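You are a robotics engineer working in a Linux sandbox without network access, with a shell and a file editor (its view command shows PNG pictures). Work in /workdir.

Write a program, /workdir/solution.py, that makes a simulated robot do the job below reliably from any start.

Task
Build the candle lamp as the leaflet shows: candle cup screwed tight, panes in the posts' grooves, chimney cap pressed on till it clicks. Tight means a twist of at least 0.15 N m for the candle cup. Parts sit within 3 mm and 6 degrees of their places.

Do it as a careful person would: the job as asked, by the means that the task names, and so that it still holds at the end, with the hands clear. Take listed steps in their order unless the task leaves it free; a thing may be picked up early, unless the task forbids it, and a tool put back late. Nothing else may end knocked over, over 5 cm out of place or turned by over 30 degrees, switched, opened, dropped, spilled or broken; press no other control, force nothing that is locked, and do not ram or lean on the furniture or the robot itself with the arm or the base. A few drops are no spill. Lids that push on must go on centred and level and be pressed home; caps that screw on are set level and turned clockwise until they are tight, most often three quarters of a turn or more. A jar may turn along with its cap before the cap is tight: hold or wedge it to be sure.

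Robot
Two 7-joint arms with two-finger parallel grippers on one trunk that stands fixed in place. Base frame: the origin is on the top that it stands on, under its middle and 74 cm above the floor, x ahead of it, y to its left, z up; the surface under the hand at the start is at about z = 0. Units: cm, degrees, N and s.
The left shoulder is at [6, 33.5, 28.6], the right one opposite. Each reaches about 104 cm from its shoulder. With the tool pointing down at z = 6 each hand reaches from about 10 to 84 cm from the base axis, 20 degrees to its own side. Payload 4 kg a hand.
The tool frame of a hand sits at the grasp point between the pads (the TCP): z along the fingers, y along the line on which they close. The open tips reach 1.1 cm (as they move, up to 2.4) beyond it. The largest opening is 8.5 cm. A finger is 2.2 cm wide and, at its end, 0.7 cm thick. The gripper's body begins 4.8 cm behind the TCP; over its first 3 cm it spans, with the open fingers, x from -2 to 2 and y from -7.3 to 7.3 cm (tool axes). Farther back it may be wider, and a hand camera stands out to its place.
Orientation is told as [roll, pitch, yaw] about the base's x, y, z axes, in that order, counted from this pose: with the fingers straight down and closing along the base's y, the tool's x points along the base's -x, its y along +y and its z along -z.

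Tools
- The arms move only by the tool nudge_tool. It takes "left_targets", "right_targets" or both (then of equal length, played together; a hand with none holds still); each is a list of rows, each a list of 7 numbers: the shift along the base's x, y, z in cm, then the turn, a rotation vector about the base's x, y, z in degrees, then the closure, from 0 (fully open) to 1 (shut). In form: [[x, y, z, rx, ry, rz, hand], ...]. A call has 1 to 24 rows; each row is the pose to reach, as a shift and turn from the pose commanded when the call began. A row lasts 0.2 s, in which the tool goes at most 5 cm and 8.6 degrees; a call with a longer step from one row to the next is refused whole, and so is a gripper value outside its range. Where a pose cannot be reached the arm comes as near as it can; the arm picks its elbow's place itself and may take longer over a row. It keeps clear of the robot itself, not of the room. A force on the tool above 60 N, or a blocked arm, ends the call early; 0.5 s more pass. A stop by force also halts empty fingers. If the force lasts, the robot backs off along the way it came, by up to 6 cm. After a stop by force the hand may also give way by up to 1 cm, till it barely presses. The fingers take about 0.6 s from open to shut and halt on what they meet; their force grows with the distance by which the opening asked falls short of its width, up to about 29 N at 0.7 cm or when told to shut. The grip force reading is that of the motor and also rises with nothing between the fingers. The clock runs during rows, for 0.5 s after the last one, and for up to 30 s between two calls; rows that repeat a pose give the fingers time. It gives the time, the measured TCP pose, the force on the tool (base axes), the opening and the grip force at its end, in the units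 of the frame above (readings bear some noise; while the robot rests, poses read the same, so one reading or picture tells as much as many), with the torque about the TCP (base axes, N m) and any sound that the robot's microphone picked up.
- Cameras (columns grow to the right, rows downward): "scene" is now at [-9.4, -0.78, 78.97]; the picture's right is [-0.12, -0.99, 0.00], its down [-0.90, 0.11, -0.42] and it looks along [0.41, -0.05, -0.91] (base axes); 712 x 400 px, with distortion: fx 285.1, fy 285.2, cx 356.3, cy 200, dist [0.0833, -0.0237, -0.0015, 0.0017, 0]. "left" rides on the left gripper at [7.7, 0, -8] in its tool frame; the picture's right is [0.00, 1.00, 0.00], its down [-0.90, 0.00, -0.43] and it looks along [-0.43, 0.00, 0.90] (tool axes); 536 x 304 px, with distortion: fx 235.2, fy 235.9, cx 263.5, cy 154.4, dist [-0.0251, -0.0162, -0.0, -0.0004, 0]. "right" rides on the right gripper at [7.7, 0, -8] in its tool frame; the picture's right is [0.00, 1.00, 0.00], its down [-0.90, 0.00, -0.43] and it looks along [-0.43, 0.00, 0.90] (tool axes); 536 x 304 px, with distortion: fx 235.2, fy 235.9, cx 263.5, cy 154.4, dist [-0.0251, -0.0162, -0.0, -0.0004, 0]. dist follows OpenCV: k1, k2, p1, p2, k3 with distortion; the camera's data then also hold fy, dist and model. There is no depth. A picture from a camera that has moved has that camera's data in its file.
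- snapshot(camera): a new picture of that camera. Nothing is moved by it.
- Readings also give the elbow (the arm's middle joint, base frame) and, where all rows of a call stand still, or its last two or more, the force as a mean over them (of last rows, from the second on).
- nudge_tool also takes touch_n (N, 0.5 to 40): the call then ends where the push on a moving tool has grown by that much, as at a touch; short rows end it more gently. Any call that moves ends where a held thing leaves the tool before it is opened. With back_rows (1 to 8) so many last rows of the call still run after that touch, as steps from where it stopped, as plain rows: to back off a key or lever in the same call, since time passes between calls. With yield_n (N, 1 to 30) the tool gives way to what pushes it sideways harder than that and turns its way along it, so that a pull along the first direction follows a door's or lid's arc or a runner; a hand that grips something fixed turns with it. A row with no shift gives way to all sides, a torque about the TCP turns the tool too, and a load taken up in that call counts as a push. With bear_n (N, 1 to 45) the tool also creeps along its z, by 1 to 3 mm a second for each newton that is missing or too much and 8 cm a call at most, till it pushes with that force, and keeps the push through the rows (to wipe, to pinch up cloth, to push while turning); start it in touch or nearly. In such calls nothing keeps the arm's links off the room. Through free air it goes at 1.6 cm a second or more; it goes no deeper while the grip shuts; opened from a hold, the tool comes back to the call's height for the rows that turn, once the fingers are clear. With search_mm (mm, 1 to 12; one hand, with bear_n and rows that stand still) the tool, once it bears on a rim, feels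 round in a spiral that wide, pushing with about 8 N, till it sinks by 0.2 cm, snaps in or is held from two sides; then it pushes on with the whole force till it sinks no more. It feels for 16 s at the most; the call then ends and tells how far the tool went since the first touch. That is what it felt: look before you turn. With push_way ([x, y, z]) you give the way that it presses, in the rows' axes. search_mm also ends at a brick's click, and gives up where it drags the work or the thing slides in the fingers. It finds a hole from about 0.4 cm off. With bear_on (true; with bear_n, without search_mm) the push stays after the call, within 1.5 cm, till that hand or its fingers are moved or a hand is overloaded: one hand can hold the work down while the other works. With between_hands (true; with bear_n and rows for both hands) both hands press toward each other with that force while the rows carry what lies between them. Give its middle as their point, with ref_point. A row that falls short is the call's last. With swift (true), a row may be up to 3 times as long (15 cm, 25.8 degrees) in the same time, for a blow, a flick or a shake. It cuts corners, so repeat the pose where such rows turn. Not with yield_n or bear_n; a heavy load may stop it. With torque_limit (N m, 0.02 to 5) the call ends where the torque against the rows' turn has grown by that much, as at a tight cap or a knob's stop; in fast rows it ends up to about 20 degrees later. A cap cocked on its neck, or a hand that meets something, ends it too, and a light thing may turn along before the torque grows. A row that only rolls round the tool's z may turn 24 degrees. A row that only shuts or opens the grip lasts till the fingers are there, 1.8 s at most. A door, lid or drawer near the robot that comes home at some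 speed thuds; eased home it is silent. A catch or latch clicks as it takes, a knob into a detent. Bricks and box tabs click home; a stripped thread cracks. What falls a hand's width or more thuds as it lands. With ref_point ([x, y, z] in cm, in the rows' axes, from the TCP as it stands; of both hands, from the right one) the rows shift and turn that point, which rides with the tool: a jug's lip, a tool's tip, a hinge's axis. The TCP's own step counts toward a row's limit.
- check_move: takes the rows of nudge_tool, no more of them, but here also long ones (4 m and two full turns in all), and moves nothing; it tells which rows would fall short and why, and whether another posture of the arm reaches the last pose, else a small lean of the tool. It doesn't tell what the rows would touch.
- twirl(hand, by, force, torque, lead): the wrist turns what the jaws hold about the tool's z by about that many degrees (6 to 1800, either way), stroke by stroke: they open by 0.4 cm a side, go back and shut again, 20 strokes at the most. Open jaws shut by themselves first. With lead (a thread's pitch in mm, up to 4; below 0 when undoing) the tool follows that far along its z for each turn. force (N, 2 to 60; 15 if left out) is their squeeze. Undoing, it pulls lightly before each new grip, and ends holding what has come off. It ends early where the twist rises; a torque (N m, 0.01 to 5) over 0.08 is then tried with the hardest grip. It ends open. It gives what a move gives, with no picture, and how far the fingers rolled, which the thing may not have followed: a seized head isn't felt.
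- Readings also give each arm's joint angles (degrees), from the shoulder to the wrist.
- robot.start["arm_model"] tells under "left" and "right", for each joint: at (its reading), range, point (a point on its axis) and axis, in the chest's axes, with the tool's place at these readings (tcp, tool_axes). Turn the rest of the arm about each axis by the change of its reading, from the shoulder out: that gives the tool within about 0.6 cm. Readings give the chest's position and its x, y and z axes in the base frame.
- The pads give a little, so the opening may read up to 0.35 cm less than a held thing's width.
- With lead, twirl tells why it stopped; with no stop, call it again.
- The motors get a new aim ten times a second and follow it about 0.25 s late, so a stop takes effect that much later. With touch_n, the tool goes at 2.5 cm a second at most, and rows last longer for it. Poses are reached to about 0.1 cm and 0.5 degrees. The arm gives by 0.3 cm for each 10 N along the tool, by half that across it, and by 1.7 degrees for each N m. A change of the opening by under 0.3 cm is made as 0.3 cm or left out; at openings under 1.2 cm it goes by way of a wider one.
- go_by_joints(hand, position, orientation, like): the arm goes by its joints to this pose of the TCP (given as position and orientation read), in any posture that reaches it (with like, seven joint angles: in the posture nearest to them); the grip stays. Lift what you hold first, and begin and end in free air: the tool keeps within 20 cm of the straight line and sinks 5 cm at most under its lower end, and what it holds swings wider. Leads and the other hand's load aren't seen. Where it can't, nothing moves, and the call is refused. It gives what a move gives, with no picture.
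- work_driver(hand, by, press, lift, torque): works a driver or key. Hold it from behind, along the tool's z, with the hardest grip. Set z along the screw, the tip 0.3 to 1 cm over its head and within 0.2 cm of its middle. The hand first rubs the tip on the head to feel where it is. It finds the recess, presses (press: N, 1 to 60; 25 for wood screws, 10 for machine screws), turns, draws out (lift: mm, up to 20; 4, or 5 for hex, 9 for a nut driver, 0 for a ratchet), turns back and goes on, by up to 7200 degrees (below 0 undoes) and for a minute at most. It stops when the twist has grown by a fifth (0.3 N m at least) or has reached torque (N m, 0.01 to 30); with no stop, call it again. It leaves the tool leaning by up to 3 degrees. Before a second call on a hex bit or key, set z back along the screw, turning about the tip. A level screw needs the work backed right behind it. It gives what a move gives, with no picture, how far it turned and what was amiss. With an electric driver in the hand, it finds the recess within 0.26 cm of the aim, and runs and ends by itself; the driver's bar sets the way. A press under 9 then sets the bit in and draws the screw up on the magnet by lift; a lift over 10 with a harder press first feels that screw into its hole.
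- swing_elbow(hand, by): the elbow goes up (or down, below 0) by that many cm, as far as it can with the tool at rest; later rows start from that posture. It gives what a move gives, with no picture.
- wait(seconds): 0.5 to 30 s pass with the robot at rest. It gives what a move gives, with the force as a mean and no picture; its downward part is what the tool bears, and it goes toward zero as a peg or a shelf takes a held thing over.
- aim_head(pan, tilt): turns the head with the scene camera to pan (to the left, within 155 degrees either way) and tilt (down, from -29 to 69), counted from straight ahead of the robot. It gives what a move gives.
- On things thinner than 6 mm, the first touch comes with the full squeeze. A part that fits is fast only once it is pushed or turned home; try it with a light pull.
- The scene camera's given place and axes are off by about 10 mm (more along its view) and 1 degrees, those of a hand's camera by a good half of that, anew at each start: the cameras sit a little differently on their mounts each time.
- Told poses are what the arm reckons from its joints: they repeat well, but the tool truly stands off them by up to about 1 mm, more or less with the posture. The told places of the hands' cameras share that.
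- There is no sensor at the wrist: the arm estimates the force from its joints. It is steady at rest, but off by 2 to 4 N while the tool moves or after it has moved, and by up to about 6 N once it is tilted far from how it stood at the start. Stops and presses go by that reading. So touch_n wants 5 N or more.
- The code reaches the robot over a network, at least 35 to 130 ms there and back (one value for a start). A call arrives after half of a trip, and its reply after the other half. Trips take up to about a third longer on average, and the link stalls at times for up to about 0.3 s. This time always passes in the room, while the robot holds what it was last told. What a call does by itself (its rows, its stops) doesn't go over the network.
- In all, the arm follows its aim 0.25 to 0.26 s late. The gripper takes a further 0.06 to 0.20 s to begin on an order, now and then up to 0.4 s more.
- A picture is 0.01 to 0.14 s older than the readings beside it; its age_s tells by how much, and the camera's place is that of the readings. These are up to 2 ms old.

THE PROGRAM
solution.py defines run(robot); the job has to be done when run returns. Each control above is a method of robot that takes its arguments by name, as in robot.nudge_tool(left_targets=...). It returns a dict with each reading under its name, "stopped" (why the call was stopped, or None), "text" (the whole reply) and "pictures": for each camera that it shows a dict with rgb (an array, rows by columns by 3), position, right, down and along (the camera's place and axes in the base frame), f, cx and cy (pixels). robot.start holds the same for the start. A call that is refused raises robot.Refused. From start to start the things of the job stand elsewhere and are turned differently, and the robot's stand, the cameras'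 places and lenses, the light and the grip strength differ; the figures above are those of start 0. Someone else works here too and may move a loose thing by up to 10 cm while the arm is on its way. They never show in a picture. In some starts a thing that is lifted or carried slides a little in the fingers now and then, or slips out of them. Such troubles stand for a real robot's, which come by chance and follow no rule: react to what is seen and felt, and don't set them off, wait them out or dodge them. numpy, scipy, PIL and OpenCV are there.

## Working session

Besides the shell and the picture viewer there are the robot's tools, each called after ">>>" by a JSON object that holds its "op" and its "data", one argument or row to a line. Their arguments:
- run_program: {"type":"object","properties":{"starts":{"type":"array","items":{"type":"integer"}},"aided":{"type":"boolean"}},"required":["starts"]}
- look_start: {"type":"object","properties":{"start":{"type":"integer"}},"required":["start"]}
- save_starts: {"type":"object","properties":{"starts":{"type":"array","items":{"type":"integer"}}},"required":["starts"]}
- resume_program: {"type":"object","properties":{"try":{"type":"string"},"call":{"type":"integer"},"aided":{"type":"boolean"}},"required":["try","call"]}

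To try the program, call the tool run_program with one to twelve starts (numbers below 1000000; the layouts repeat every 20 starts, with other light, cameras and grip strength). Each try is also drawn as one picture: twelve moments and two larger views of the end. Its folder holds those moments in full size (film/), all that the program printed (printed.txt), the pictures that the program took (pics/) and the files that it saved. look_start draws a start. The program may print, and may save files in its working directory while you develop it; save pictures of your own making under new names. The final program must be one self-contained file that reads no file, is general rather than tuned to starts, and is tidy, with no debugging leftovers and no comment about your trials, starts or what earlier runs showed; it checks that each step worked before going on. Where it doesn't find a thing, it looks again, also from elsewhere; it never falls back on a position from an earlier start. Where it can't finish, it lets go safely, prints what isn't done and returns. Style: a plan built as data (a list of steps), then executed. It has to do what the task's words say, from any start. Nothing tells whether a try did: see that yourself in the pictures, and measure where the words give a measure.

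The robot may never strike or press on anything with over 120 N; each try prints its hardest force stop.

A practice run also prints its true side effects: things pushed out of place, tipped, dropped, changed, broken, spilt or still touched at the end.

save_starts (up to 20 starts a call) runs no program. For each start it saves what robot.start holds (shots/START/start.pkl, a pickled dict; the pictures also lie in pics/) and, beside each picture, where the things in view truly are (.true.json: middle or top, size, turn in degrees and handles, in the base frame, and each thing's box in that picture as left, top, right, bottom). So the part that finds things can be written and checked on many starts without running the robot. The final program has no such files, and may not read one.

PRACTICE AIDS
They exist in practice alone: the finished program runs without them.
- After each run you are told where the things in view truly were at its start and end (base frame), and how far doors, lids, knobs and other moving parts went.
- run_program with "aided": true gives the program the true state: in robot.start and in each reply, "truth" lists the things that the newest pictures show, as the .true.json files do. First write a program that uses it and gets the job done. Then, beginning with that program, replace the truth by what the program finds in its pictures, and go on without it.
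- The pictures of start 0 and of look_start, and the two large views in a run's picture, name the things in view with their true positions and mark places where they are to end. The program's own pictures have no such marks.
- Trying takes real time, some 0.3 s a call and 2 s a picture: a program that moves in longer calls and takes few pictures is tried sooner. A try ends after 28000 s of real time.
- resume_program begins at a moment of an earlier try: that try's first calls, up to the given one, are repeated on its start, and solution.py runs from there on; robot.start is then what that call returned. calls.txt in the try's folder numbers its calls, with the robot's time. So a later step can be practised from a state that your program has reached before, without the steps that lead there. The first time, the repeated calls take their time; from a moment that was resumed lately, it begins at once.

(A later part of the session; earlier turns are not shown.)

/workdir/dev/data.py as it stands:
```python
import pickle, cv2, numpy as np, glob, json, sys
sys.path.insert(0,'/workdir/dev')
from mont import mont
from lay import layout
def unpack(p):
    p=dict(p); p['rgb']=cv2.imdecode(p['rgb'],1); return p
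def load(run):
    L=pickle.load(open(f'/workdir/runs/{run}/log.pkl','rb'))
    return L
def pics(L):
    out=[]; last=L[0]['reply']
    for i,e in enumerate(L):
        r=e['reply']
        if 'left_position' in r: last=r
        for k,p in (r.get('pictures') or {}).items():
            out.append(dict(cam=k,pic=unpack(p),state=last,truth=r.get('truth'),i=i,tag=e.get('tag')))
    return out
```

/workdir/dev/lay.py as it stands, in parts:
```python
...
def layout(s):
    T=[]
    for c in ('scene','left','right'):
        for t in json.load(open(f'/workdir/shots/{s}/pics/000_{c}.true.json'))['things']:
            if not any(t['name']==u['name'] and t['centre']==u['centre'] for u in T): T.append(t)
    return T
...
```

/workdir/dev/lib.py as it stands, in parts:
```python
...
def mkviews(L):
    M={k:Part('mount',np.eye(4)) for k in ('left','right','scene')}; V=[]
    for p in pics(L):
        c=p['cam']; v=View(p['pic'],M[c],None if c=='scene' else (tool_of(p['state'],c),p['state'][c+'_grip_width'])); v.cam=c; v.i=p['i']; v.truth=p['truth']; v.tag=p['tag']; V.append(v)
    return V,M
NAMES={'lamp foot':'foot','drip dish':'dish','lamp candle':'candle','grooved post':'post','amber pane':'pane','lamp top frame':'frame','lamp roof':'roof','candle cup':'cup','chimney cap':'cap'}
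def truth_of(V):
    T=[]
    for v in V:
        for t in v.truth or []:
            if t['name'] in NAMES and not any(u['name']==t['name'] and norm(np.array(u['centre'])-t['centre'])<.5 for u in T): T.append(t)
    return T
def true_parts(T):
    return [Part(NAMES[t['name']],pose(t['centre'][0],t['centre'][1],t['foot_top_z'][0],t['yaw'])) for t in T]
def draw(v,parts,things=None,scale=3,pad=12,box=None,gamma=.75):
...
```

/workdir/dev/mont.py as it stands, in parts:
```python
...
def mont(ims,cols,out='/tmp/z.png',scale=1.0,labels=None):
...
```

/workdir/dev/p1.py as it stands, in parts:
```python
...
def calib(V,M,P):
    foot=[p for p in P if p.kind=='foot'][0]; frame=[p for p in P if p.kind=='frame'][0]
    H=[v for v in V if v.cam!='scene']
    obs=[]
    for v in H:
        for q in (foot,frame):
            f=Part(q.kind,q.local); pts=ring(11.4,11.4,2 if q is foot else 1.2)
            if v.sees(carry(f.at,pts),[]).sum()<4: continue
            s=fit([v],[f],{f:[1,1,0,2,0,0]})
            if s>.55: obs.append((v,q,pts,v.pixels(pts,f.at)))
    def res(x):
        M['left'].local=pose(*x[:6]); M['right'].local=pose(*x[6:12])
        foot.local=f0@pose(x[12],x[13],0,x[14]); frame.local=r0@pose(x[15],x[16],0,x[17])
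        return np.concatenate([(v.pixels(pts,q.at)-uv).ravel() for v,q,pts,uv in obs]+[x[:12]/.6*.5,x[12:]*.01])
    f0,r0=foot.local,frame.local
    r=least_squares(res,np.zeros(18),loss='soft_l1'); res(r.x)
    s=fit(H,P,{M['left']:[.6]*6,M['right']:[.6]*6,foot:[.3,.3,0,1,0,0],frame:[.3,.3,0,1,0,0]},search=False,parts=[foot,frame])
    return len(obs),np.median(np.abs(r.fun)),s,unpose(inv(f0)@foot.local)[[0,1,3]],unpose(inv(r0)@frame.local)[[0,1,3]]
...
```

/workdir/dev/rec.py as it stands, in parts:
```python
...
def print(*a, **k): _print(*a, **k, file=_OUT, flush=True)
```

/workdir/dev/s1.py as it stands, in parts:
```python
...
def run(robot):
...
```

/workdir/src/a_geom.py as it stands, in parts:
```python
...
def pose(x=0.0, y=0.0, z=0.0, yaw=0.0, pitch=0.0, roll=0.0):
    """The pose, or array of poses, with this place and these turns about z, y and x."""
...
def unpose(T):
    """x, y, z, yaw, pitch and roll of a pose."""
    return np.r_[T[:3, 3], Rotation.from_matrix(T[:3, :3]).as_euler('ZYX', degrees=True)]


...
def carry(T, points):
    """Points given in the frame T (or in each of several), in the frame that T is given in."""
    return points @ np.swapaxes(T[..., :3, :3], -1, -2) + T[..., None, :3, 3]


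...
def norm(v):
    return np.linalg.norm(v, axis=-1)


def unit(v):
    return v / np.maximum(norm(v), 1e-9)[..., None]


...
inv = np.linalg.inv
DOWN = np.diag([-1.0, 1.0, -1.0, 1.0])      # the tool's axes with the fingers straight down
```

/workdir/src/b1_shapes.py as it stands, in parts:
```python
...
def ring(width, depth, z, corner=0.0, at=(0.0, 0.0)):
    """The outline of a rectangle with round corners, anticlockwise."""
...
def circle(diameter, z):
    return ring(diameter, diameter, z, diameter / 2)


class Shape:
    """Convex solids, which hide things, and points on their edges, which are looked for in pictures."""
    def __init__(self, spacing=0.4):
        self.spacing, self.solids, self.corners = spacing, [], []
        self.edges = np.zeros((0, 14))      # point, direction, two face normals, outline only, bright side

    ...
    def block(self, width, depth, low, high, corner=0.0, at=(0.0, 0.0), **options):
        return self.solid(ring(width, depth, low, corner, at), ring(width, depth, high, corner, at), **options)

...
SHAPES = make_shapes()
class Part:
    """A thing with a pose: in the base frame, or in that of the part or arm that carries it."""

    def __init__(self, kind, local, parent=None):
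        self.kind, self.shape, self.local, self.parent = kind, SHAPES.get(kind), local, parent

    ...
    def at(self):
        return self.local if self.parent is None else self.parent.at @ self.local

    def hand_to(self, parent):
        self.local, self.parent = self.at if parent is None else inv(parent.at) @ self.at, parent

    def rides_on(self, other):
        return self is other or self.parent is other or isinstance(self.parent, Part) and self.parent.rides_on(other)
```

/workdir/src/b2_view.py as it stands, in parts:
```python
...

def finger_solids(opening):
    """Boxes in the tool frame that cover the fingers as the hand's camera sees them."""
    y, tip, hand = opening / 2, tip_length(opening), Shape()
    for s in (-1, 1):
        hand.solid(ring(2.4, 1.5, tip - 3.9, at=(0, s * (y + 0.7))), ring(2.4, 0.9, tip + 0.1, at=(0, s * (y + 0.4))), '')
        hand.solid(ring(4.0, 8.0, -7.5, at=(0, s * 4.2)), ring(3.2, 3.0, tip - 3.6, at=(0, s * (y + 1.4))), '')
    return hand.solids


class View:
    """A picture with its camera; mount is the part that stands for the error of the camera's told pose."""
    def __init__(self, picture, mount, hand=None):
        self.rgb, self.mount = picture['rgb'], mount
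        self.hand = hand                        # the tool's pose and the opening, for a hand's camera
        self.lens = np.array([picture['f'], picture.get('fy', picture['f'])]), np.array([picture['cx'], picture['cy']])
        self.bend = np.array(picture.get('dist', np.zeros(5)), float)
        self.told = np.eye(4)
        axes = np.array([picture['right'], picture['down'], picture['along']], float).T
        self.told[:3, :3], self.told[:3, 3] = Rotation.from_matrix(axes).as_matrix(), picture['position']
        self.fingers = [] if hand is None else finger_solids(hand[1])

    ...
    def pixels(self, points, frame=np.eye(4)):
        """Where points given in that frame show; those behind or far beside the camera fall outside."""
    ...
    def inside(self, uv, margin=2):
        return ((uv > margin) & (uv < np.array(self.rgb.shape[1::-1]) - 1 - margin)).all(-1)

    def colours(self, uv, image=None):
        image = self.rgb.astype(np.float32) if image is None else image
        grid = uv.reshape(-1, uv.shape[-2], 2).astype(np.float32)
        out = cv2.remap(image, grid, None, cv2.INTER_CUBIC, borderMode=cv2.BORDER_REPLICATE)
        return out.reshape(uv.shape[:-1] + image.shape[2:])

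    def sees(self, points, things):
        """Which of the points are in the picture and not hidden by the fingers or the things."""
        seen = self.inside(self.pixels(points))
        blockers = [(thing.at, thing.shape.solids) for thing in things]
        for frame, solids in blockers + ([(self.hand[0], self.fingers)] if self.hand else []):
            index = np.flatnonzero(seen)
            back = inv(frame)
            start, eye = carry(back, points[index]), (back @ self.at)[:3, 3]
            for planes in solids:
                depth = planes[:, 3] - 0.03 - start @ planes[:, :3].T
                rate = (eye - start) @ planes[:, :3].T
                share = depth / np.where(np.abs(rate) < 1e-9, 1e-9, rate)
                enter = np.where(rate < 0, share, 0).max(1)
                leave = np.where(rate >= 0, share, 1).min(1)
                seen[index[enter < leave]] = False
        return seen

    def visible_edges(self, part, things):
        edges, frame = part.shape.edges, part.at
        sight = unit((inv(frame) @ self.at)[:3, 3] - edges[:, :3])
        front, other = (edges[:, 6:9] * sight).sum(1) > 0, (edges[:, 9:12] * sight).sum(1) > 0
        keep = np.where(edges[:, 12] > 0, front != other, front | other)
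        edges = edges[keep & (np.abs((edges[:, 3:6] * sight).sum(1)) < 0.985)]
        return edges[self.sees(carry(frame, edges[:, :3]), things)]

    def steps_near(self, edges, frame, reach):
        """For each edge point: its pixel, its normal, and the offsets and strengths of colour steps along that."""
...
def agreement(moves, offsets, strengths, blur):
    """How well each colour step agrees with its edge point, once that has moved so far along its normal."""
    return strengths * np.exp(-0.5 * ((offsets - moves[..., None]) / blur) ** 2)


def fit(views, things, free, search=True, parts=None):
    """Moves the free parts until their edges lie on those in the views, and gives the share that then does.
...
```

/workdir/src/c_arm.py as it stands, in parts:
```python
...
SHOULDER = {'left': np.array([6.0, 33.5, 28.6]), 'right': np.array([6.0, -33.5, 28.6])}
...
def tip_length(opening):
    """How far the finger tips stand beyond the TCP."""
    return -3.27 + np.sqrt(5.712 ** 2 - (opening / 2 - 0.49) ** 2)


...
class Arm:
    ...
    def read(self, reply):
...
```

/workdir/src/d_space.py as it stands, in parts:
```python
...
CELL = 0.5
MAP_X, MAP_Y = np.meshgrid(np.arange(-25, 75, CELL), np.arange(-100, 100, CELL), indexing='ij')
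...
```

View /tmp/z.png

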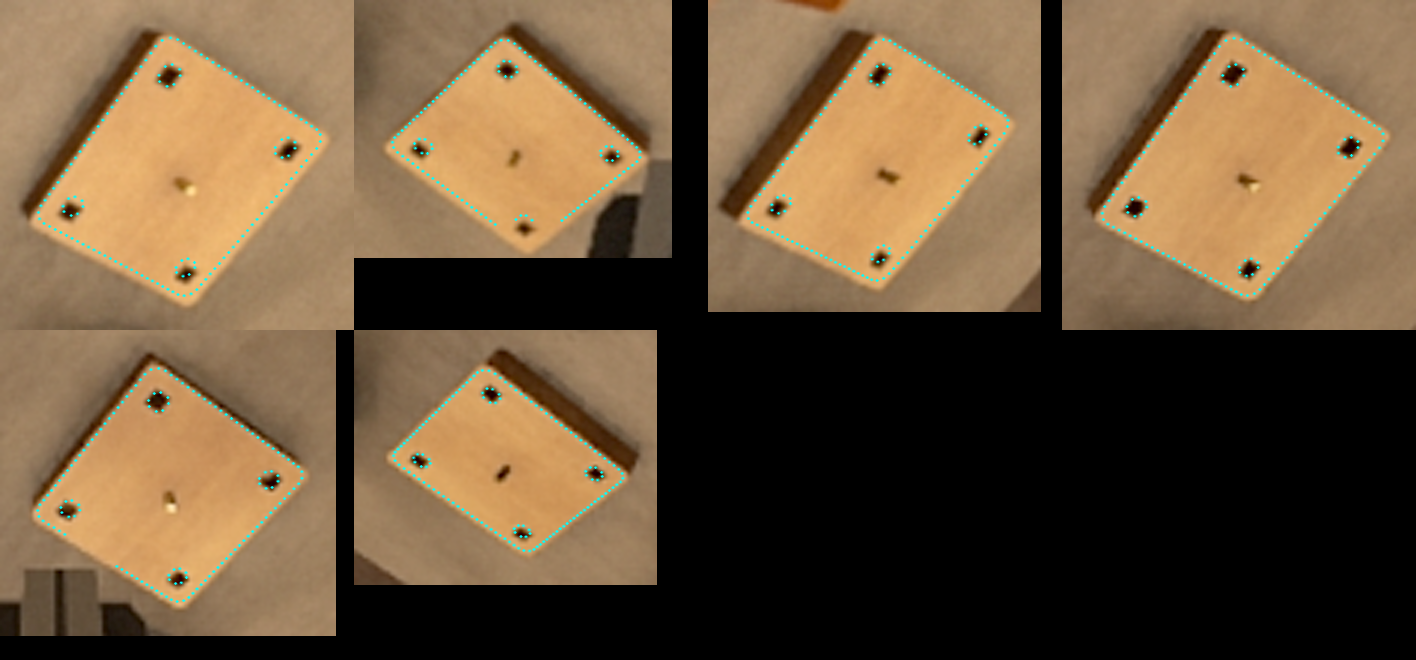

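```bash
cd /workdir/dev; sed -i 's/{f:\[1,1,0,2,0,0\]}/{f:[1,1,.8,2,0,0]}/' p1.py; python3 p1.py | cut -c1-200; cat > p2.py <<'E'
from lib import *
import warnings; warnings.simplefilter('ignore')
CAL=pickle.load(open('/workdir/dev/cal.pkl','rb'))
def getv(s):
    V,M=mkviews(load(f'017_start{s}')); M['left'].local,M['right'].local=CAL[s]
    return [v for v in V if v.cam!='scene'],V,true_parts(truth_of(V))
def fmask(v):
    m=np.zeros(v.rgb.shape[:2],np.uint8); y,tip=v.hand[1]/2,tip_length(v.hand[1])
    for s in (-1,1):
        for pts in (np.vstack([ring(2.4, 1.5, tip - 3.9, at=(0, s * (y + 0.7))), ring(2.4, 0.9, tip + 0.1, at=(0, s * (y + 0.4)))]),np.vstack([ring(4.0, 8.0, -7.5, at=(0, s * 4.2)), ring(3.2, 3.0, tip - 3.6, at=(0, s * (y + 1.4)))])):
            cv2.fillConvexPoly(m,cv2.convexHull(v.pixels(pts,v.hand[0]).astype(np.int32)),1)
    return m
def ortho(v,z,yc,res=.2):
    X,Y=np.meshgrid(np.arange(62,-8,-res),np.arange(yc+50,yc-50,-res),indexing='ij')
    uv=v.pixels(np.stack([X,Y,0*X+z],-1)); im=v.rgb.astype(np.float32); im[fmask(v)>0]=np.nan
    o=v.colours(uv,im); o[~v.inside(uv)]=np.nan
    return o
if __name__=='__main__':
    ims=[]
    for s in map(int,sys.argv[2:]):
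        H,V,P=getv(s); yc=np.mean([p.at[1,3] for p in P if p.kind in('post','pane')])
        O=np.array([ortho(v,float(sys.argv[1]),yc) for v in H])
        ims.append(np.nan_to_num(np.nanmedian(O,0)).clip(0,255).astype(np.uint8))
    mont(ims,2,scale=1.5,labels=sys.argv[2:])
E
python3 p2.py 0.9 0 2 5 6 13 19
```

```text
0 13 0.15475314712612942 0.8810078069964138 [ 0.06  0.07 -0.35] [0.05 0.05 0.34] [ 0.23  0.04 -0.75 -0.05  0.17 -0.42] [ 0.25  0.25  0.92  0.87 -0.97 -0.34] 0.9
1 16 0.19345813800443068 0.8586057300840677 [-0.02 -0.02 -0.16] [-0.05 -0.11 -0.29] [ 0.82 -0.18  0.69  0.37  0.51 -0.66] [ 0.07  0.02 -1.02 -0.25 -0.    0.41] 1.0
2 13 0.12049019865303023 0.889861101429493 [0.09 0.1  0.14] [-0.05  0.02  0.21] [-0.27 -0.19  1.5  -0.11 -0.3   0.09] [ 0.32  0.31  0.17 -0.21  0.03 -0.14] 0.9
3 15 0.111637508242417 0.9098395352645772 [ 0.11  0.04 -0.07] [-0.    0.11 -0.4 ] [ 0.43  0.38 -1.03 -0.12 -0.46  0.15] [-0.1  -0.56 -0.33 -0.47 -0.32 -0.4 ] 1.0
4 16 0.1422717480954958 0.8797793468660356 [ 0.    0.01 -0.29] [0.03 0.06 0.58] [ 0.03  0.08  0.26  0.32 -0.   -0.35] [ 0.28 -1.24 -0.47  0.59  0.12 -0.04] 1.0
5 15 0.1852101157103334 0.8481780219234613 [ 0.02 -0.03 -0.22] [ 0.04 -0.01  0.  ] [ 0.65  0.37  0.3   0.22 -0.33 -0.27] [ 0.   -0.58 -0.69 -0.18 -0.11 -0.4 ] 1.0
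6 8 0.09629846968945799 0.8946010293435745 [-0.07  0.07 -0.27] [ 0.01 -0.09  0.35] [ 0.99 -0.53  1.14  0.44 -0.26  0.16] [-0.12 -0.05  0.91 -0.38  0.47  0.31] 0.6
7 14 0.1107661198723946 0.8997021290504135 [ 0.07 -0.02  0.5 ] [ 0.04 -0.08  0.31] [ 0.1   0.11 -0.24  0.01 -0.1  -0.1 ] [ 0.08 -0.44 -1.24  0.19 -0.16  0.01] 0.9
10 9 0.13347277546384362 0.8820781082967335 [-0.11  0.    0.11] [-0.05 -0.13  0.34] [-0.26  0.08  0.24  0.17  0.02 -0.55] [ 0.33  0.1   1.16  0.59 -0.12 -0.2 ] 0.7
11 11 0.17087052146629844 0.848325723003383 [ 0.03 -0.01 -0.25] [-0.1   0.08  0.28] [-0.31 -0.16 -0.64  0.63 -0.2  -0.56] [0.05 0.09 0.66 0.3  0.06 0.42] 0.8
13 9 0.07789261276994353 0.8943799093269441 [-0.02 -0.05  0.04] [0.02 0.06 0.22] [ 0.45  0.29 -0.6  -0.31 -0.41 -0.39] [-0.28 -0.03 -1.3  -0.09 -0.55  0.13] 0.6
19 12 0.0992052700532895 0.8213594529944231 [ 0.09  0.01 -0.62] [ 0.06 -0.04 -0.27] [ 0.37  0.21 -0.47  0.51 -0.2   0.31] [-0.1   0.3   1.76  0.45  0.12 -0.23] 0.8
```

View /tmp/z.png

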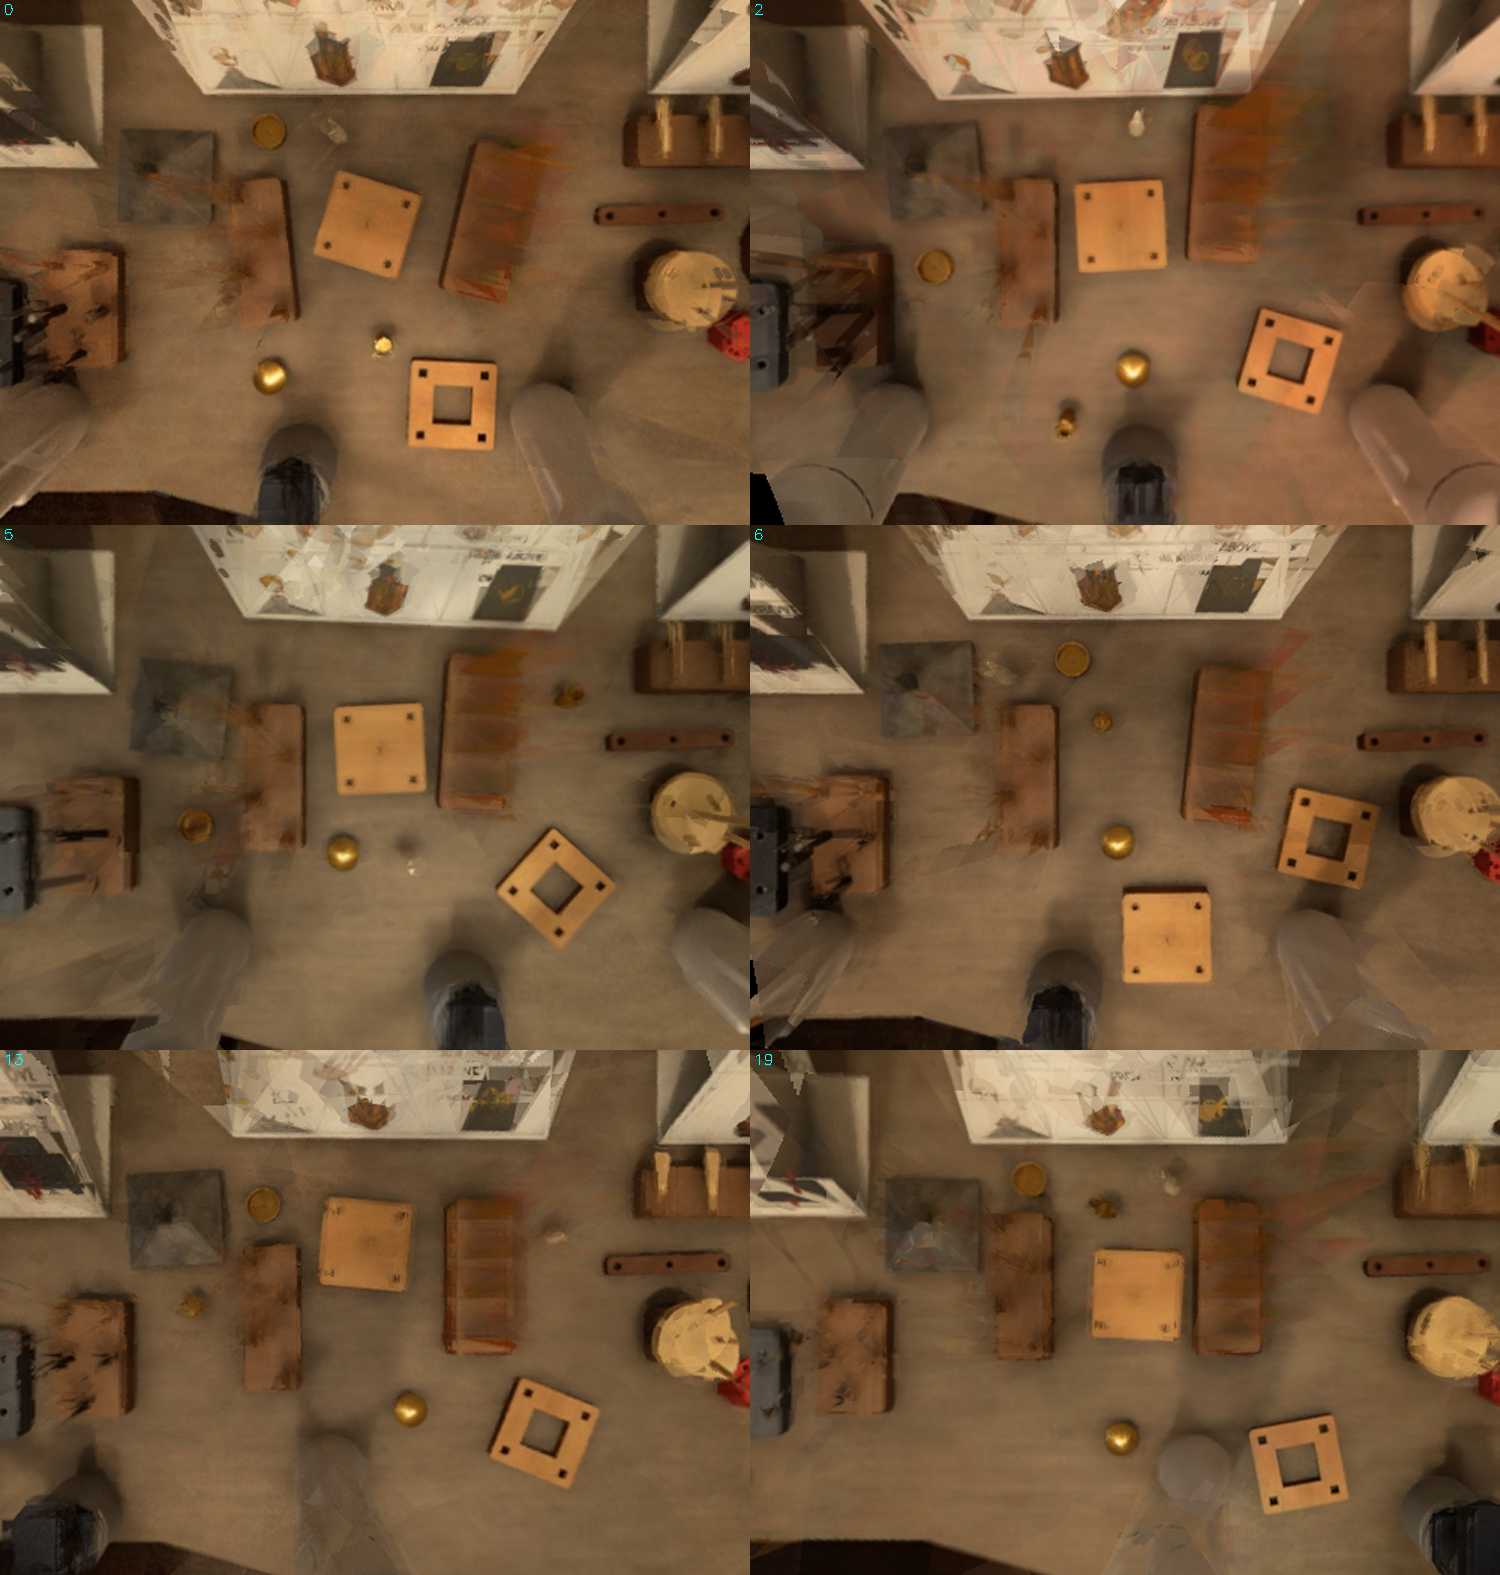

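```bash
cd /workdir/dev; cat > p3.py <<'E'
from p2 import *
def racks(P):
    out=[]
    for kind,n in (('post rack','post'),('pane rack','pane')):
        Q=[p for p in P if p.kind==n]; xy=np.array([p.at[:2,3] for p in Q]); c=xy.mean(0)
        if n=='pane': yaw=unpose(Q[0].at)[3]+90
        else: Q.sort(key=lambda p:p.at[0,3]); d=(Q[2].at+Q[3].at-Q[0].at-Q[1].at)[:2,3]; yaw=np.degrees(np.arctan2(d[1],d[0]))
        r=Part(kind,pose(*c,0,yaw)); out.append(r)
        for q in Q: q.hand_to(r)
    return out
def table_colour(v,yc):
    X,Y=np.meshgrid(np.arange(0,46,.7),np.arange(yc-45,yc+45,.7),indexing='ij')
    uv=v.pixels(np.stack([X,Y,0*X],-1)); im=v.rgb.astype(np.float32); im[fmask(v)>0]=np.nan
    o=v.colours(uv,im)[v.inside(uv)]; return o[np.isfinite(o[:,0])]
def feat(c,t):
    l=np.log((c+6)/(t+6)); return np.stack([l.mean(-1),l[...,0]-l[...,1],l[...,1]-l[...,2]],-1)
if __name__=='__main__':
    S={}
    SP={'foot':ring(6,6,2,3),'frame':ring(8.2,8.2,1.2,4),'dish':circle(2.6,.3),'cap':circle(3,1.65),'cup':circle(2.4,3),'candle':circle(1,5),'roof':ring(8,8,2.7,4),'post rack':ring(16,.5,2.4,.25),'pane rack':ring(10,4,2.8,2),'post':circle(.3,13.7),'pane':np.array([[0,.16,9],[0,-.16,9.],[2,.16,6],[-2,-.16,6.]])}
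    for s in CAL:
        H,V,P=getv(s); P+=racks(P); yc=np.mean([p.at[1,3] for p in P if p.kind in('post','pane')])
        line=''
        for cam in ('left','right'):
            C=[table_colour(v,yc) for v in H if v.cam==cam]; t=np.median(np.vstack(C),0)
            line+=f' {t} ' + str(np.array([feat(np.median(c,0),t) for c in C if len(c)>500]).std(0))
            for v in H:
                if v.cam!=cam: continue
                for p in P:
                    pts=carry(p.at,SP[p.kind]); ok=v.sees(pts,[q for q in P if q is not p or p.kind=='pane'])
                    if ok.sum()>1: S.setdefault(p.kind,[]).append(np.median(feat(v.colours(v.pixels(pts[ok])),t),0))
                c=table_colour(v,yc)
        print(s,line)
    for k,a in S.items(): a=np.array(a); print(k,len(a),*[np.percentile(a[:,i],[3,20,50,80,97]) for i in range(3)])
E
python3 p3.py
```

```text
0  [118.16  80.65  48.09] [0.08 0.03 0.03] [112.94  83.26  53.07] [0.06 0.02 0.02]
1  [123.11  90.82  59.14] [0.08 0.03 0.03] [119.83  90.97  61.08] [0.09 0.02 0.02]
2  [108.47  81.62  55.45] [0.09 0.03 0.02] [126.99  82.32  51.52] [0.12 0.02 0.03]
3  [113.77  83.73  54.85] [0.05 0.02 0.03] [112.92  83.93  54.95] [0.03 0.01 0.02]
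4  [102.02  76.71  50.48] [0.09 0.02 0.03] [111.78  77.46  48.84] [0.08 0.02 0.02]
5  [102.12  77.93  52.71] [0.09 0.02 0.02] [112.15  85.86  56.12] [0.1  0.03 0.03]
6  [109.42  79.23  51.37] [0.08 0.02 0.03] [109.68  79.48  51.57] [0.06 0.01 0.02]
7  [90.48 66.31 42.06] [0.07 0.03 0.03] [106.82  78.72  50.11] [0.07 0.01 0.02]
10  [120.44  91.48  60.76] [0.09 0.02 0.04] [120.14  90.92  61.48] [0.08 0.01 0.02]
11  [117.53  89.82  61.2 ] [0.07 0.02 0.03] [114.35  87.72  59.34] [0.06 0.02 0.02]
13  [111.14  80.47  51.21] [0.05 0.02 0.03] [108.28  81.83  54.11] [0.03 0.01 0.02]
19  [111.41  80.83  51.51] [0.09 0.02 0.02] [108.74  84.34  56.88] [0.07 0.02 0.02]
foot 139 [0.03 0.17 0.31 0.43 0.5 ] [0.07 0.1  0.12 0.13 0.15] [0.16 0.19 0.23 0.27 0.31]
dish 119 [-0.69 -0.47 -0.32  0.24  0.72] [-0.09  0.06  0.12  0.16  0.2 ] [0.35 0.55 0.71 0.82 0.89]
candle 109 [0.41 0.71 0.82 0.93 1.  ] [-0.25 -0.19 -0.16 -0.14 -0.11] [-0.18 -0.15 -0.12 -0.09 -0.05]
post 365 [-0.06  0.23  0.37  0.47  0.55] [0.05 0.08 0.1  0.13 0.16] [0.13 0.16 0.21 0.27 0.34]
roof 115 [-0.5  -0.37 -0.28 -0.2  -0.03] [-0.12 -0.11 -0.1  -0.09 -0.08] [-0.14 -0.11 -0.09 -0.07 -0.05]
pane 403 [-1.04 -0.68 -0.44 -0.21 -0.03] [0.11 0.21 0.32 0.43 0.63] [0.12 0.33 0.57 0.92 1.25]
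cup 117 [-0.42 -0.23  0.17  0.71  1.  ] [-0.25 -0.12  0.03  0.09  0.13] [-0.19  0.18  0.28  0.41  0.52]
post rack 139 [-0.31 -0.16 -0.05  0.09  0.23] [0.05 0.08 0.11 0.14 0.16] [-0.01  0.02  0.09  0.14  0.19]
pane rack 139 [-0.47 -0.29 -0.18 -0.08  0.05] [0.02 0.07 0.1  0.13 0.17] [-0.05 -0.    0.06  0.12  0.19]
frame 105 [0.09 0.27 0.36 0.45 0.53] [0.07 0.09 0.11 0.13 0.15] [0.16 0.19 0.22 0.26 0.36]
cap 115 [-0.51 -0.35 -0.25 -0.13  0.07] [0.04 0.09 0.11 0.13 0.15] [0.33 0.55 0.66 0.71 0.77]
```

```bash
cd /workdir/dev; python3 - <<'E'
from lib import *
for s in range(20):
    T=layout(s); o=f'{s:2d} '
    for t in sorted([t for t in T if t['name'] in NAMES],key=lambda t:list(NAMES).index(t['name'])):
        c=np.array(t['centre'][:2]); rl,rr=[norm(c-SHOULDER[k][:2]) for k in ('left','right')]
        ok=[26<r<68 for r in (rl,rr)]
        if t['name']=='lamp foot' or not any(ok) : o+=f"{NAMES[t['name']]}({c[0]:.0f},{c[1]:.0f}) L{rl:.0f} R{rr:.0f} | "
        if t['name']=='lamp foot': fo=ok
        elif any(ok) and not any(a and b for a,b in zip(ok,fo)): o+=f"*{NAMES[t['name']]} L{rl:.0f} R{rr:.0f} | "
    print(o)
E
```

```text
 0 foot(32,-9) L50 R36 | 
 1 foot(30,1) L40 R41 | 
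 2 foot(32,2) L41 R44 | 
 3 foot(30,-8) L48 R35 | frame(24,-36) L72 R18 | 
 4 foot(27,-3) L42 R37 | 
 5 foot(32,11) L35 R52 | dish(22,36) L16 R71 | 
 6 foot(8,-14) L47 R20 | frame(20,-35) L70 R14 | 
 7 foot(26,-10) L48 R31 | 
 8 foot(30,-8) L48 R35 | frame(18,-34) L68 R12 | 
 9 foot(24,-7) L44 R32 | frame(24,-36) L72 R18 | 
10 foot(30,-37) L74 R24 | *dish L73 R35 | *candle L66 R53 | *post L61 R10 | *post L57 R16 | *post L62 R19 | *post L60 R25 | pane(24,-51) L87 R25 | *pane L88 R29 | *pane L89 R33 | *pane L91 R37 | frame(11,-50) L84 R17 | *roof L56 R39 | *cup L80 R38 | *cap L98 R35 | 
11 foot(36,-39) L78 R31 | dish(23,-39) L75 R18 | *post L65 R20 | pane(24,-52) L87 R26 | *cup L58 R12 | cap(15,-36) L71 R9 | 
12 foot(30,-8) L48 R35 | frame(23,-36) L71 R17 | 
13 foot(36,-38) L77 R30 | *post L62 R14 | *post L60 R21 | *post L65 R24 | 
14 foot(31,1) L41 R43 | 
15 foot(30,2) L39 R43 | 
16 foot(30,-3) L43 R39 | 
17 foot(30,-8) L48 R35 | frame(21,-36) L71 R15 | 
18 foot(26,-37) L73 R21 | *dish L77 R38 | *candle L76 R31 | *post L61 R10 | *post L58 R16 | *post L63 R18 | *post L61 R24 | pane(24,-52) L87 R26 | *pane L88 R29 | *pane L90 R33 | *pane L91 R38 | *frame L95 R29 | *roof L56 R38 | *cup L85 R40 | cap(11,-46) L80 R14 | 
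19 foot(29,41) L24 R78 | *dish L45 R97 | *candle L38 R79 | *post L26 R89 | *post L33 R94 | *post L34 R91 | *post L40 R97 | *pane L19 R65 | *pane L24 R66 | *pane L28 R68 | *pane L33 R70 | *frame L14 R53 | *roof L47 R107 | *cup L36 R86 | cap(10,43) L10 R76 | 
```

```bash
cd /workdir; python3 - <<'E'
import re
s=open('src/b2_view.py').read()
s=s.replace('''def finger_solids(opening):''','''def finger_shape(opening):''').replace("    return hand.solids\n","    return hand\n")
s=s.replace("self.fingers = [] if hand is None else finger_solids(hand[1])","self.fingers = [] if hand is None else [Part('fingers', hand[0], shape=finger_shape(hand[1]))]")
s=s.replace('''        blockers = [(thing.at, thing.shape.solids) for thing in things]
        for frame, solids in blockers + ([(self.hand[0], self.fingers)] if self.hand else []):
            index = np.flatnonzero(seen)
            back = inv(frame)
            start, eye = carry(back, points[index]), (back @ self.at)[:3, 3]
            for planes in solids:
''','''        for thing in things + self.fingers:
            index = np.flatnonzero(seen)
            back = inv(thing.at)
            start, eye = carry(back, points[index]), (back @ self.at)[:3, 3]
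            for planes in thing.shape.solids if len(index) else ():
''')
s=s.replace('''    def visible_edges(''','''    def covered_by(self, things):
        """The pixels in which these things or the fingers show."""
        mask = np.zeros(self.rgb.shape[:2], np.uint8)
        for thing in things + self.fingers:
            for corners in thing.shape.corners:
                if thing in self.fingers or carry(inv(self.at) @ thing.at, corners)[:, 2].min() > 1:
                    cv2.fillConvexPoly(mask, cv2.convexHull(np.rint(self.pixels(corners, thing.at)).astype(np.int32)), 1)
        return mask > 0

    def from_above(self, image, z, hidden):
        """The image laid on the map at this height, and the cells that it shows."""
        uv = self.pixels(np.stack([MAP_X, MAP_Y, np.full(MAP_X.shape, z)], -1))
        return self.colours(uv, image), self.inside(uv) & (self.colours(uv, hidden.astype(np.float32)) < 0.1)

    def tones(self):
        """Brightness, redness and yellowness of each pixel, all against those of the table."""
        ratio = np.log((cv2.GaussianBlur(self.rgb.astype(np.float32), (0, 0), 0.7) + 6) / (self.mount.table + 6))
        return (ratio @ [[1 / 3, 1, 0], [1 / 3, -1, 1], [1 / 3, 0, -1]]).astype(np.float32)

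    def visible_edges(''')
open('src/b2_view.py','w').write(s)
s=open('src/b1_shapes.py').read()
s=s.replace('''    def __init__(self, kind, local, parent=None):
        self.kind, self.shape, self.local, self.parent = kind, SHAPES.get(kind), local, parent''','''    def __init__(self, kind, local, parent=None, shape=None):
        self.kind, self.shape, self.local, self.parent = kind, SHAPES.get(kind, shape), local, parent''')
open('src/b1_shapes.py','w').write(s)
E
cat > src/e_find.py <<'E'


# ---------------------------------------------------------------- finding the parts

TONES = {       # the least and the most brightness, redness and yellowness, against the table's
    'wood': ((-0.05, 0.05, 0.13), (0.8, 0.2, 0.38)),
    'rack': ((-0.7, 0.055, -0.1), (0.2, 0.8, 1.5)),
    'brass': ((-1.0, -0.3, 0.36), (1.3, 0.22, 1.3)),
    'gleam': ((0.65, -0.5, -0.1), (1.5, 0.1, 1.3)),
    'white': ((0.3, -0.4, -0.4), (1.5, -0.07, 0.02)),
    'grey': ((-0.9, -0.22, -0.3), (0.3, -0.055, -0.02)),
    'table': ((-0.9, -0.055, -0.09), (0.45, 0.06, 0.15)),
}
LOOKS = {       # tones, the height at which they are looked for, outline there, symmetry
    'foot': (['wood'], 2.0, ring(11.4, 11.4, 0), 90),
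    'frame': (['wood'], 1.2, ring(11.4, 11.4, 0), 90),
    'post rack': (['rack'], 2.4, ring(20, 8, 0), 180),
    'pane rack': (['rack'], 2.8, ring(20, 9, 0), 180),
    'roof': (['grey'], 1.0, ring(12.4, 12.4, 0), 90),
    'candle': (['white'], 4.6, circle(2.0, 0), 0),
    'cap': (['brass', 'gleam'], 1.3, circle(4.4, 0), 0),
    'dish': (['brass', 'gleam'], 0.7, circle(4.5, 0), 0),
    'cup': (['brass', 'gleam'], 2.6, circle(2.7, 0), 0),
}


def likeness(tones, names):
    """From 0 to 1: how much each pixel has one of these tones."""
    soft = np.array([0.15, 0.03, 0.05], np.float32)
    return np.max([np.clip(np.minimum(tones - TONES[name][0], TONES[name][1] - tones) / soft + 0.5, 0, 1).prod(-1)
                   for name in names], 0).astype(np.float32)


def measure_table(views):
    """Tells each camera the colour that the table has in its pictures."""
    for mount in {view.mount for view in views}:
        samples = []
        for view in views:
            if view.mount is mount:
                image, seen = view.from_above(view.rgb.astype(np.float32), 0, view.covered_by([]))
                samples.append(image[seen & (MAP_X > 2) & (MAP_X < 45)])
        mount.table = np.median(np.vstack(samples), 0)


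def tone_map(views, names, z, things=()):
    """For each map cell: how much it has these tones at this height, and how many views show it."""
    total, count = np.zeros(MAP_X.shape, np.float32), np.zeros(MAP_X.shape, np.float32)
    for view in views:
        image, seen = view.from_above(likeness(view.tones(), names), z, view.covered_by(list(things)))
        total, count = total + image * seen, count + seen
    return total / (count + 0.2), count


def stencil(outline, yaw, hole=0.0):
    """A filter that gives the mean within an outline less the mean along a band around it."""
    size = int((norm(outline).max() + 1.5) / CELL)
    grid = np.stack(np.meshgrid(*[np.arange(-size, size + 1) * CELL] * 2, indexing='ij'), -1)
    outline = carry(pose(yaw=yaw), outline)[:, :2]
    way = unit(np.roll(outline, -1, 0) - outline)
    beyond = ((grid[..., None, :] - outline) * np.c_[way[:, 1], -way[:, 0]]).sum(-1).max(-1)
    window = beyond < -hole if hole else np.zeros(beyond.shape, bool)
    within, around = (beyond < -0.1) & ~window, (beyond > 0.3) & (beyond < 1.4) | window
    return (within / within.sum() - 0.7 * around / around.sum()).astype(np.float32)


def candidates(views, kind, things, region, count=3):
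    """The poses in the region at which the tones best suit this kind of part, each with its merit."""
    names, z, outline, symmetry = LOOKS[kind]
    tones = tone_map(views, names, z, things)[0]
    yaws = np.arange(0, symmetry, 7.5) if symmetry else [0.0]
    merits = np.array([cv2.filter2D(tones, -1, stencil(outline, yaw, 3.4 * (kind == 'frame'))) for yaw in yaws]) * region
    for _ in range(count):
        k, i, j = np.unravel_index(merits.argmax(), merits.shape)
        yield pose(MAP_X[i, j], MAP_Y[i, j], 0, yaws[k]), float(merits[k, i, j])
        merits[:, np.hypot(MAP_X - MAP_X[i, j], MAP_Y - MAP_Y[i, j]) < norm(outline).min() + 1] = 0
E
cat > dev/p4.py <<'E'
from p3 import *
for s in map(int,sys.argv[1:]):
    H,V,P=getv(s); R=racks(P); P+=R; measure_table(H); t=time.time()
    known=[]
    for kind in LOOKS:
        q=[p for p in P if p.kind==kind][0]; o=f'{s} {kind:10s}'
        for T,m in candidates(H,kind,known,(MAP_X>0)&(MAP_X<56)):
            c=Part(kind,T); d0=norm(T[:2,3]-q.at[:2,3])
            sh=fit(H,known+[c],{c:[.4,.4,0,4*(LOOKS[kind][3]>0),0,0]}) if m>.15 else 0
            d=norm(c.at[:2,3]-q.at[:2,3])
            o+=f' | {m:.2f} {sh:.2f} '+(f'OK {d0:.2f}>{d:.2f}' if d0<2 else f'({T[0,3]:.0f},{T[1,3]:.0f})')
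        print(o)
        known+=[p for p in P if p.rides_on(q)] if kind not in('cap','dish') else []
    print(time.time()-t)
E
cd dev; python3 p4.py 0 5 13 19
```

```text
0 foot       | 0.84 0.88 OK 0.14>0.09 | 0.48 0.44 (9,-20) | 0.08 0.00 (3,-14)
0 frame      | 0.62 0.89 OK 0.32>0.07 | 0.13 0.00 (12,-29) | 0.12 0.00 (7,-12)
0 post rack  | 0.67 0.52 OK 0.16>0.53 | 0.63 0.31 (34,83) | 0.63 0.47 (43,-70)
0 pane rack  | 0.68 0.64 OK 0.21>0.09 | 0.66 0.26 (34,82) | 0.56 0.56 (31,100)
0 roof       | 0.69 0.48 OK 0.20>0.11 | 0.51 0.23 (4,35) | 0.44 0.10 (4,-34)
0 candle     | 0.94 0.58 OK 0.22>0.07 | 0.69 0.26 (43,60) | 0.68 0.31 (40,64)
0 cap        | 0.81 0.57 (44,4) | 0.73 0.68 OK 0.50>0.12 | 0.47 0.17 (36,87)
0 dish       | 0.85 0.63 OK 0.28>0.11 | 0.76 0.56 (12,4) | 0.48 0.16 (36,88)
0 cup        | 0.63 0.26 (44,3) | 0.60 0.28 (12,4) | 0.57 0.73 OK 0.20>0.06
5.657341003417969
5 foot       | 0.87 0.87 OK 0.22>0.04 | 0.61 0.34 (14,-12) | 0.09 0.00 (24,-31)
5 frame      | 0.78 0.82 OK 0.22>0.04 | 0.13 0.00 (5,-10) | 0.13 0.00 (22,-16)
5 post rack  | 0.72 0.45 OK 0.10>0.63 | 0.54 0.49 (34,-2) | 0.51 0.35 (20,48)
5 pane rack  | 0.60 0.56 OK 0.25>0.02 | 0.57 0.22 (22,48) | 0.52 0.16 (39,98)
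5 roof       | 0.66 0.40 OK 0.63>0.12 | 0.48 0.13 (16,64) | 0.45 0.12 (38,-88)
5 candle     | 0.89 0.43 OK 0.28>0.08 | 0.65 0.32 (43,90) | 0.64 0.22 (40,54)
5 cap        | 0.83 0.66 OK 0.28>0.05 | 0.56 0.52 (22,35) | 0.46 0.23 (38,100)
5 dish       | 0.82 0.47 (18,16) | 0.60 0.55 OK 0.00>0.08 | 0.29 0.19 (36,-49)
5 cup        | 0.71 0.22 (18,16) | 0.68 0.29 (35,-47) | 0.67 0.25 (22,-47)
5.781919002532959
13 foot       | 0.85 0.89 OK 0.14>0.05 | 0.67 0.37 (12,-61) | 0.11 0.00 (44,-100)
13 frame      | 0.85 0.89 OK 0.10>0.07 | 0.15 0.14 (18,-56) | 0.14 0.00 (18,-68)
13 post rack  | 0.76 0.41 OK 0.29>0.57 | 0.70 0.36 (42,52) | 0.66 0.39 (49,62)
13 pane rack  | 0.63 0.35 (42,51) | 0.62 0.60 OK 0.30>0.05 | 0.59 0.32 (22,-2)
13 roof       | 0.64 0.52 OK 0.40>0.06 | 0.52 0.26 (16,14) | 0.47 0.15 (4,36)
13 candle     | 0.93 0.57 OK 0.14>0.07 | 0.68 0.18 (6,12) | 0.66 0.35 (43,38)
13 cap        | 0.85 0.72 OK 0.22>0.05 | 0.75 0.55 (42,-24) | 0.50 0.07 (44,61)
13 dish       | 0.85 0.52 (14,-44) | 0.84 0.65 OK 0.14>0.09 | 0.50 0.07 (45,62)
13 cup        | 0.80 0.68 OK 0.14>0.06 | 0.69 0.26 (14,-44) | 0.55 0.07 (44,60)
5.549659252166748
19 foot       | 0.84 0.88 OK 0.22>0.09 | 0.51 0.37 (8,20) | 0.09 0.00 (48,-54)
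19 frame      | 0.63 0.75 OK 0.20>0.07 | 0.11 0.00 (16,20) | 0.10 0.00 (4,10)
19 post rack  | 0.74 0.41 OK 0.36>0.43 | 0.64 0.55 (42,-20) | 0.62 0.38 (32,29)
19 pane rack  | 0.70 0.60 OK 0.30>0.08 | 0.59 0.28 (21,78) | 0.57 0.26 (42,-20)
19 roof       | 0.60 0.51 OK 0.10>0.18 | 0.56 0.17 (56,-59) | 0.52 0.18 (4,-34)
19 candle     | 0.91 0.59 OK 0.14>0.08 | 0.65 0.19 (7,16) | 0.63 0.29 (42,78)
19 cap        | 0.79 0.68 OK 0.42>0.05 | 0.76 0.48 (44,55) | 0.28 0.30 (40,45)
19 dish       | 0.83 0.57 OK 0.36>0.15 | 0.79 0.45 (10,42) | 0.27 0.20 (41,46)
19 cup        | 0.61 0.22 (10,42) | 0.54 0.64 OK 0.32>0.05 | 0.52 0.21 (35,-18)
6.0419862270355225
```

```bash
cd /workdir/dev; cat > p5.py <<'E'
from p3 import *
from scipy.optimize import minimize
def score(H,p,things,blur=.6):
    a=[]
    for v in H:
        e=v.visible_edges(p,things)
        if len(e): _,_,o,s=v.steps_near(e,p.at,3); a.append(agreement(np.zeros(len(e)),o,s,blur).max(-1))
    return np.concatenate(a).mean()
def dims(kind,make,x0,starts,steps,rounds=2,sig=[.15,.15,0,1,0,0]):
    D=[]
    for s in starts:
        H,V,P=getv(s); P+=racks(P); q=[p for p in P if p.kind==kind][0]
        for p in P:
            if p.parent is q: p.hand_to(None)
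        D.append((H,P,q))
    x=np.array(x0,float)
    for r in range(rounds):
        for H,P,q in D: q.shape=make(*x); l=q.local; fit(H,P,{q:sig}); print(unpose(inv(l)@q.local)[[0,1,3]],end='')
        for k in range(len(x)):
            if not steps[k]: continue
            c=[]; ds=np.arange(-3,4)*steps[k]/(1+r)
            for d in ds:
                y=x.copy(); y[k]+=d; sh=make(*y)
                for H,P,q in D: q.shape=sh
                c.append(np.mean([score(H,q,P) for H,P,q in D]))
            x[k]+=ds[np.argmax(c)]
        print(kind,x,round(max(c),3))
if __name__=='__main__':
    S=(1,3,4,19)
    dims('post rack',lambda a,b,h:Shape(.6).block(a,b,0,h,.8,edges='low high'),[19.5,7.2,2.4],S,[.3,.3,.2],3)
    dims('pane rack',lambda a,b,h:Shape(.6).block(a,b,0,h,.8,edges='low high'),[20,9,2.8],S,[.2,.2,.2],2)
E
python3 p5.py
```

```text
[-0.21 -0.15 -0.11][-0.18 -0.23 -0.1 ][-0.26 -0.09  0.01][-0.12 -0.2  -0.14]post rack [19.5  7.2  2.2] 0.519
[ 0.01  0.04 -0.02][ 0.02  0.05 -0.07][ 0.01  0.03 -0.02][ 0.05  0.05 -0.04]post rack [19.5  7.2  2.2] 0.518
[0. 0. 0.][ 0.    0.   -0.01][ 0.  0. -0.][0.01 0.   0.  ]post rack [19.5   7.3   2.33] 0.541
[ 0.08 -0.05  0.03][ 0.1  -0.11  0.4 ][ 0.11  0.03 -0.34][ 0.05 -0.06 -0.05]pane rack [20.   9.   2.8] 0.657
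[ 0. -0. -0.][ 0.   -0.    0.01][ 0.  0. -0.][ 0. -0. -0.]pane rack [20.   9.   2.7] 0.663
```

```bash
cd /workdir/dev; cat > p6.py <<'E'
from p3 import *
M={k:Part('mount',CAL[1][i]) for i,k in enumerate(('left','right'))}
def shot(run,n,cam=None):
    d=pickle.load(open(f'/workdir/runs/{run}/shots.pkl','rb'))[n]
    return d
if __name__=='__main__':
    d=shot('014_start1','rover'); print([x for x in d[1:] if not isinstance(x,list) or len(x)<9][:8]); print(d[0].keys())
    d=shot('015_start1','cap'); print(d[1:][1:])
    d=shot('011_start1','p1over'); print(len(d),d[2:])
E
python3 p6.py | cut -c1-900; grep -n "def shot\|def snap\|shots\[" -A3 base.py hlp.py arm2.py | head -30
```

```text
[[29.39, 0.5, 25.05], [0.4, -0.1, -89.8], 3.01, 'right']
dict_keys(['position', 'right', 'down', 'along', 'f', 'cx', 'cy', 'fy', 'dist', 'model', 'age_s', 'rgb'])
([36.02, 19.98, 30.98], [81.0, 89.9, 171.0], 8.51, 'left')
6 ([33.67, 4.69, 14.99], [0.2, -0.2, -180.0], 1.79, 'right')
base.py:47:    def shot(a,name):
base.py-48-        r=a.r.snapshot(camera=a.n); SHOTS[name]=(r['pictures'][a.n],r.get('truth'),a.last[a.n+'_position'],a.last[a.n+'_orientation'],a.w,a.n); pickle.dump(SHOTS,open('shots.pkl','wb')); return r
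base.py-49-    def view(a,name,t,d,yaw,el,safe=24):
base.py-50-        p,R=a.cam_at(t,d,yaw,el)
```

```bash
cd /workdir/dev; cat > p6.py <<'E'
from p3 import *
_D={}
def shot(run,n):
    if run not in _D: _D[run]=pickle.load(open(f'/workdir/runs/{run}/shots.pkl','rb'))
    pic,tr,pos,(r,p,y),w,cam=_D[run][n]; s=int(run.split('start')[1])
    v=View(pic,Part('mount',CAL[s][cam=='right']),(pose(*pos,y,p,r)@DOWN,w)); v.truth=tr; v.cam=cam
    P=[]
    for t in tr or []:
        if t['name'] in NAMES: P.append(Part(NAMES[t['name']],pose(t['centre'][0],t['centre'][1],t['foot_top_z'][0],t['yaw'])))
    return v,P
def show(S,scale=4,cols=3,sig=[.1,.1,.05,.5,0,0],pad=14):
    ims=[]
    for run,n,kind,*k in S:
        v,P=shot(run,n); Q=[p for p in P if p.kind==kind]; q=min(Q,key=lambda p:norm(p.at[:2,3]-v.hand[0][:2,3])); l=q.local
        sh=fit([v],P,{q:sig}); print(n,kind,round(sh,2),unpose(inv(l)@q.local))
        im=draw(v,[q],P,scale=1,pad=pad); sc=int(max(2,min(9,520/max(im.shape[:2]))))
        ims.append(draw(v,[q],P,scale=sc,pad=pad)[:560,:560])
    mont(ims,cols)
if __name__=='__main__':
    show([('014_start1','cpre','cap'),('014_start1','cover','cap'),('015_start1','cap','cap'),('007_start3','dish_pre','dish'),('007_start3','dish_over','dish'),('007_start3','cup_pre','cup'),('007_start3','cup_over','cup'),('013_start1','rpre','roof'),('014_start1','cover','roof')])
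E
python3 p6.py
```

```text
cpre cap 0.87 [ 0.1  -0.07 -0.04  0.    0.    0.  ]
cover cap 0.69 [ 0.17 -0.1   0.01  0.    0.    0.  ]
cap cap 0.69 [-0.34  0.14  0.02  0.01  0.    0.  ]
dish_pre dish 0.8 [ 0.03 -0.05 -0.01 -0.    0.    0.  ]
dish_over dish 0.53 [ 0.06 -0.02  0.01 -0.    0.    0.  ]
cup_pre cup 0.75 [-0.04 -0.09 -0.01 -0.    0.    0.  ]
cup_over cup 0.73 [ 0.01 -0.18 -0.06  0.02  0.    0.  ]
rpre roof 0.4 [0.17 0.08 0.14 0.72 0.   0.  ]
cover roof 0.57 [0.05 0.02 0.14 0.52 0.   0.  ]
```

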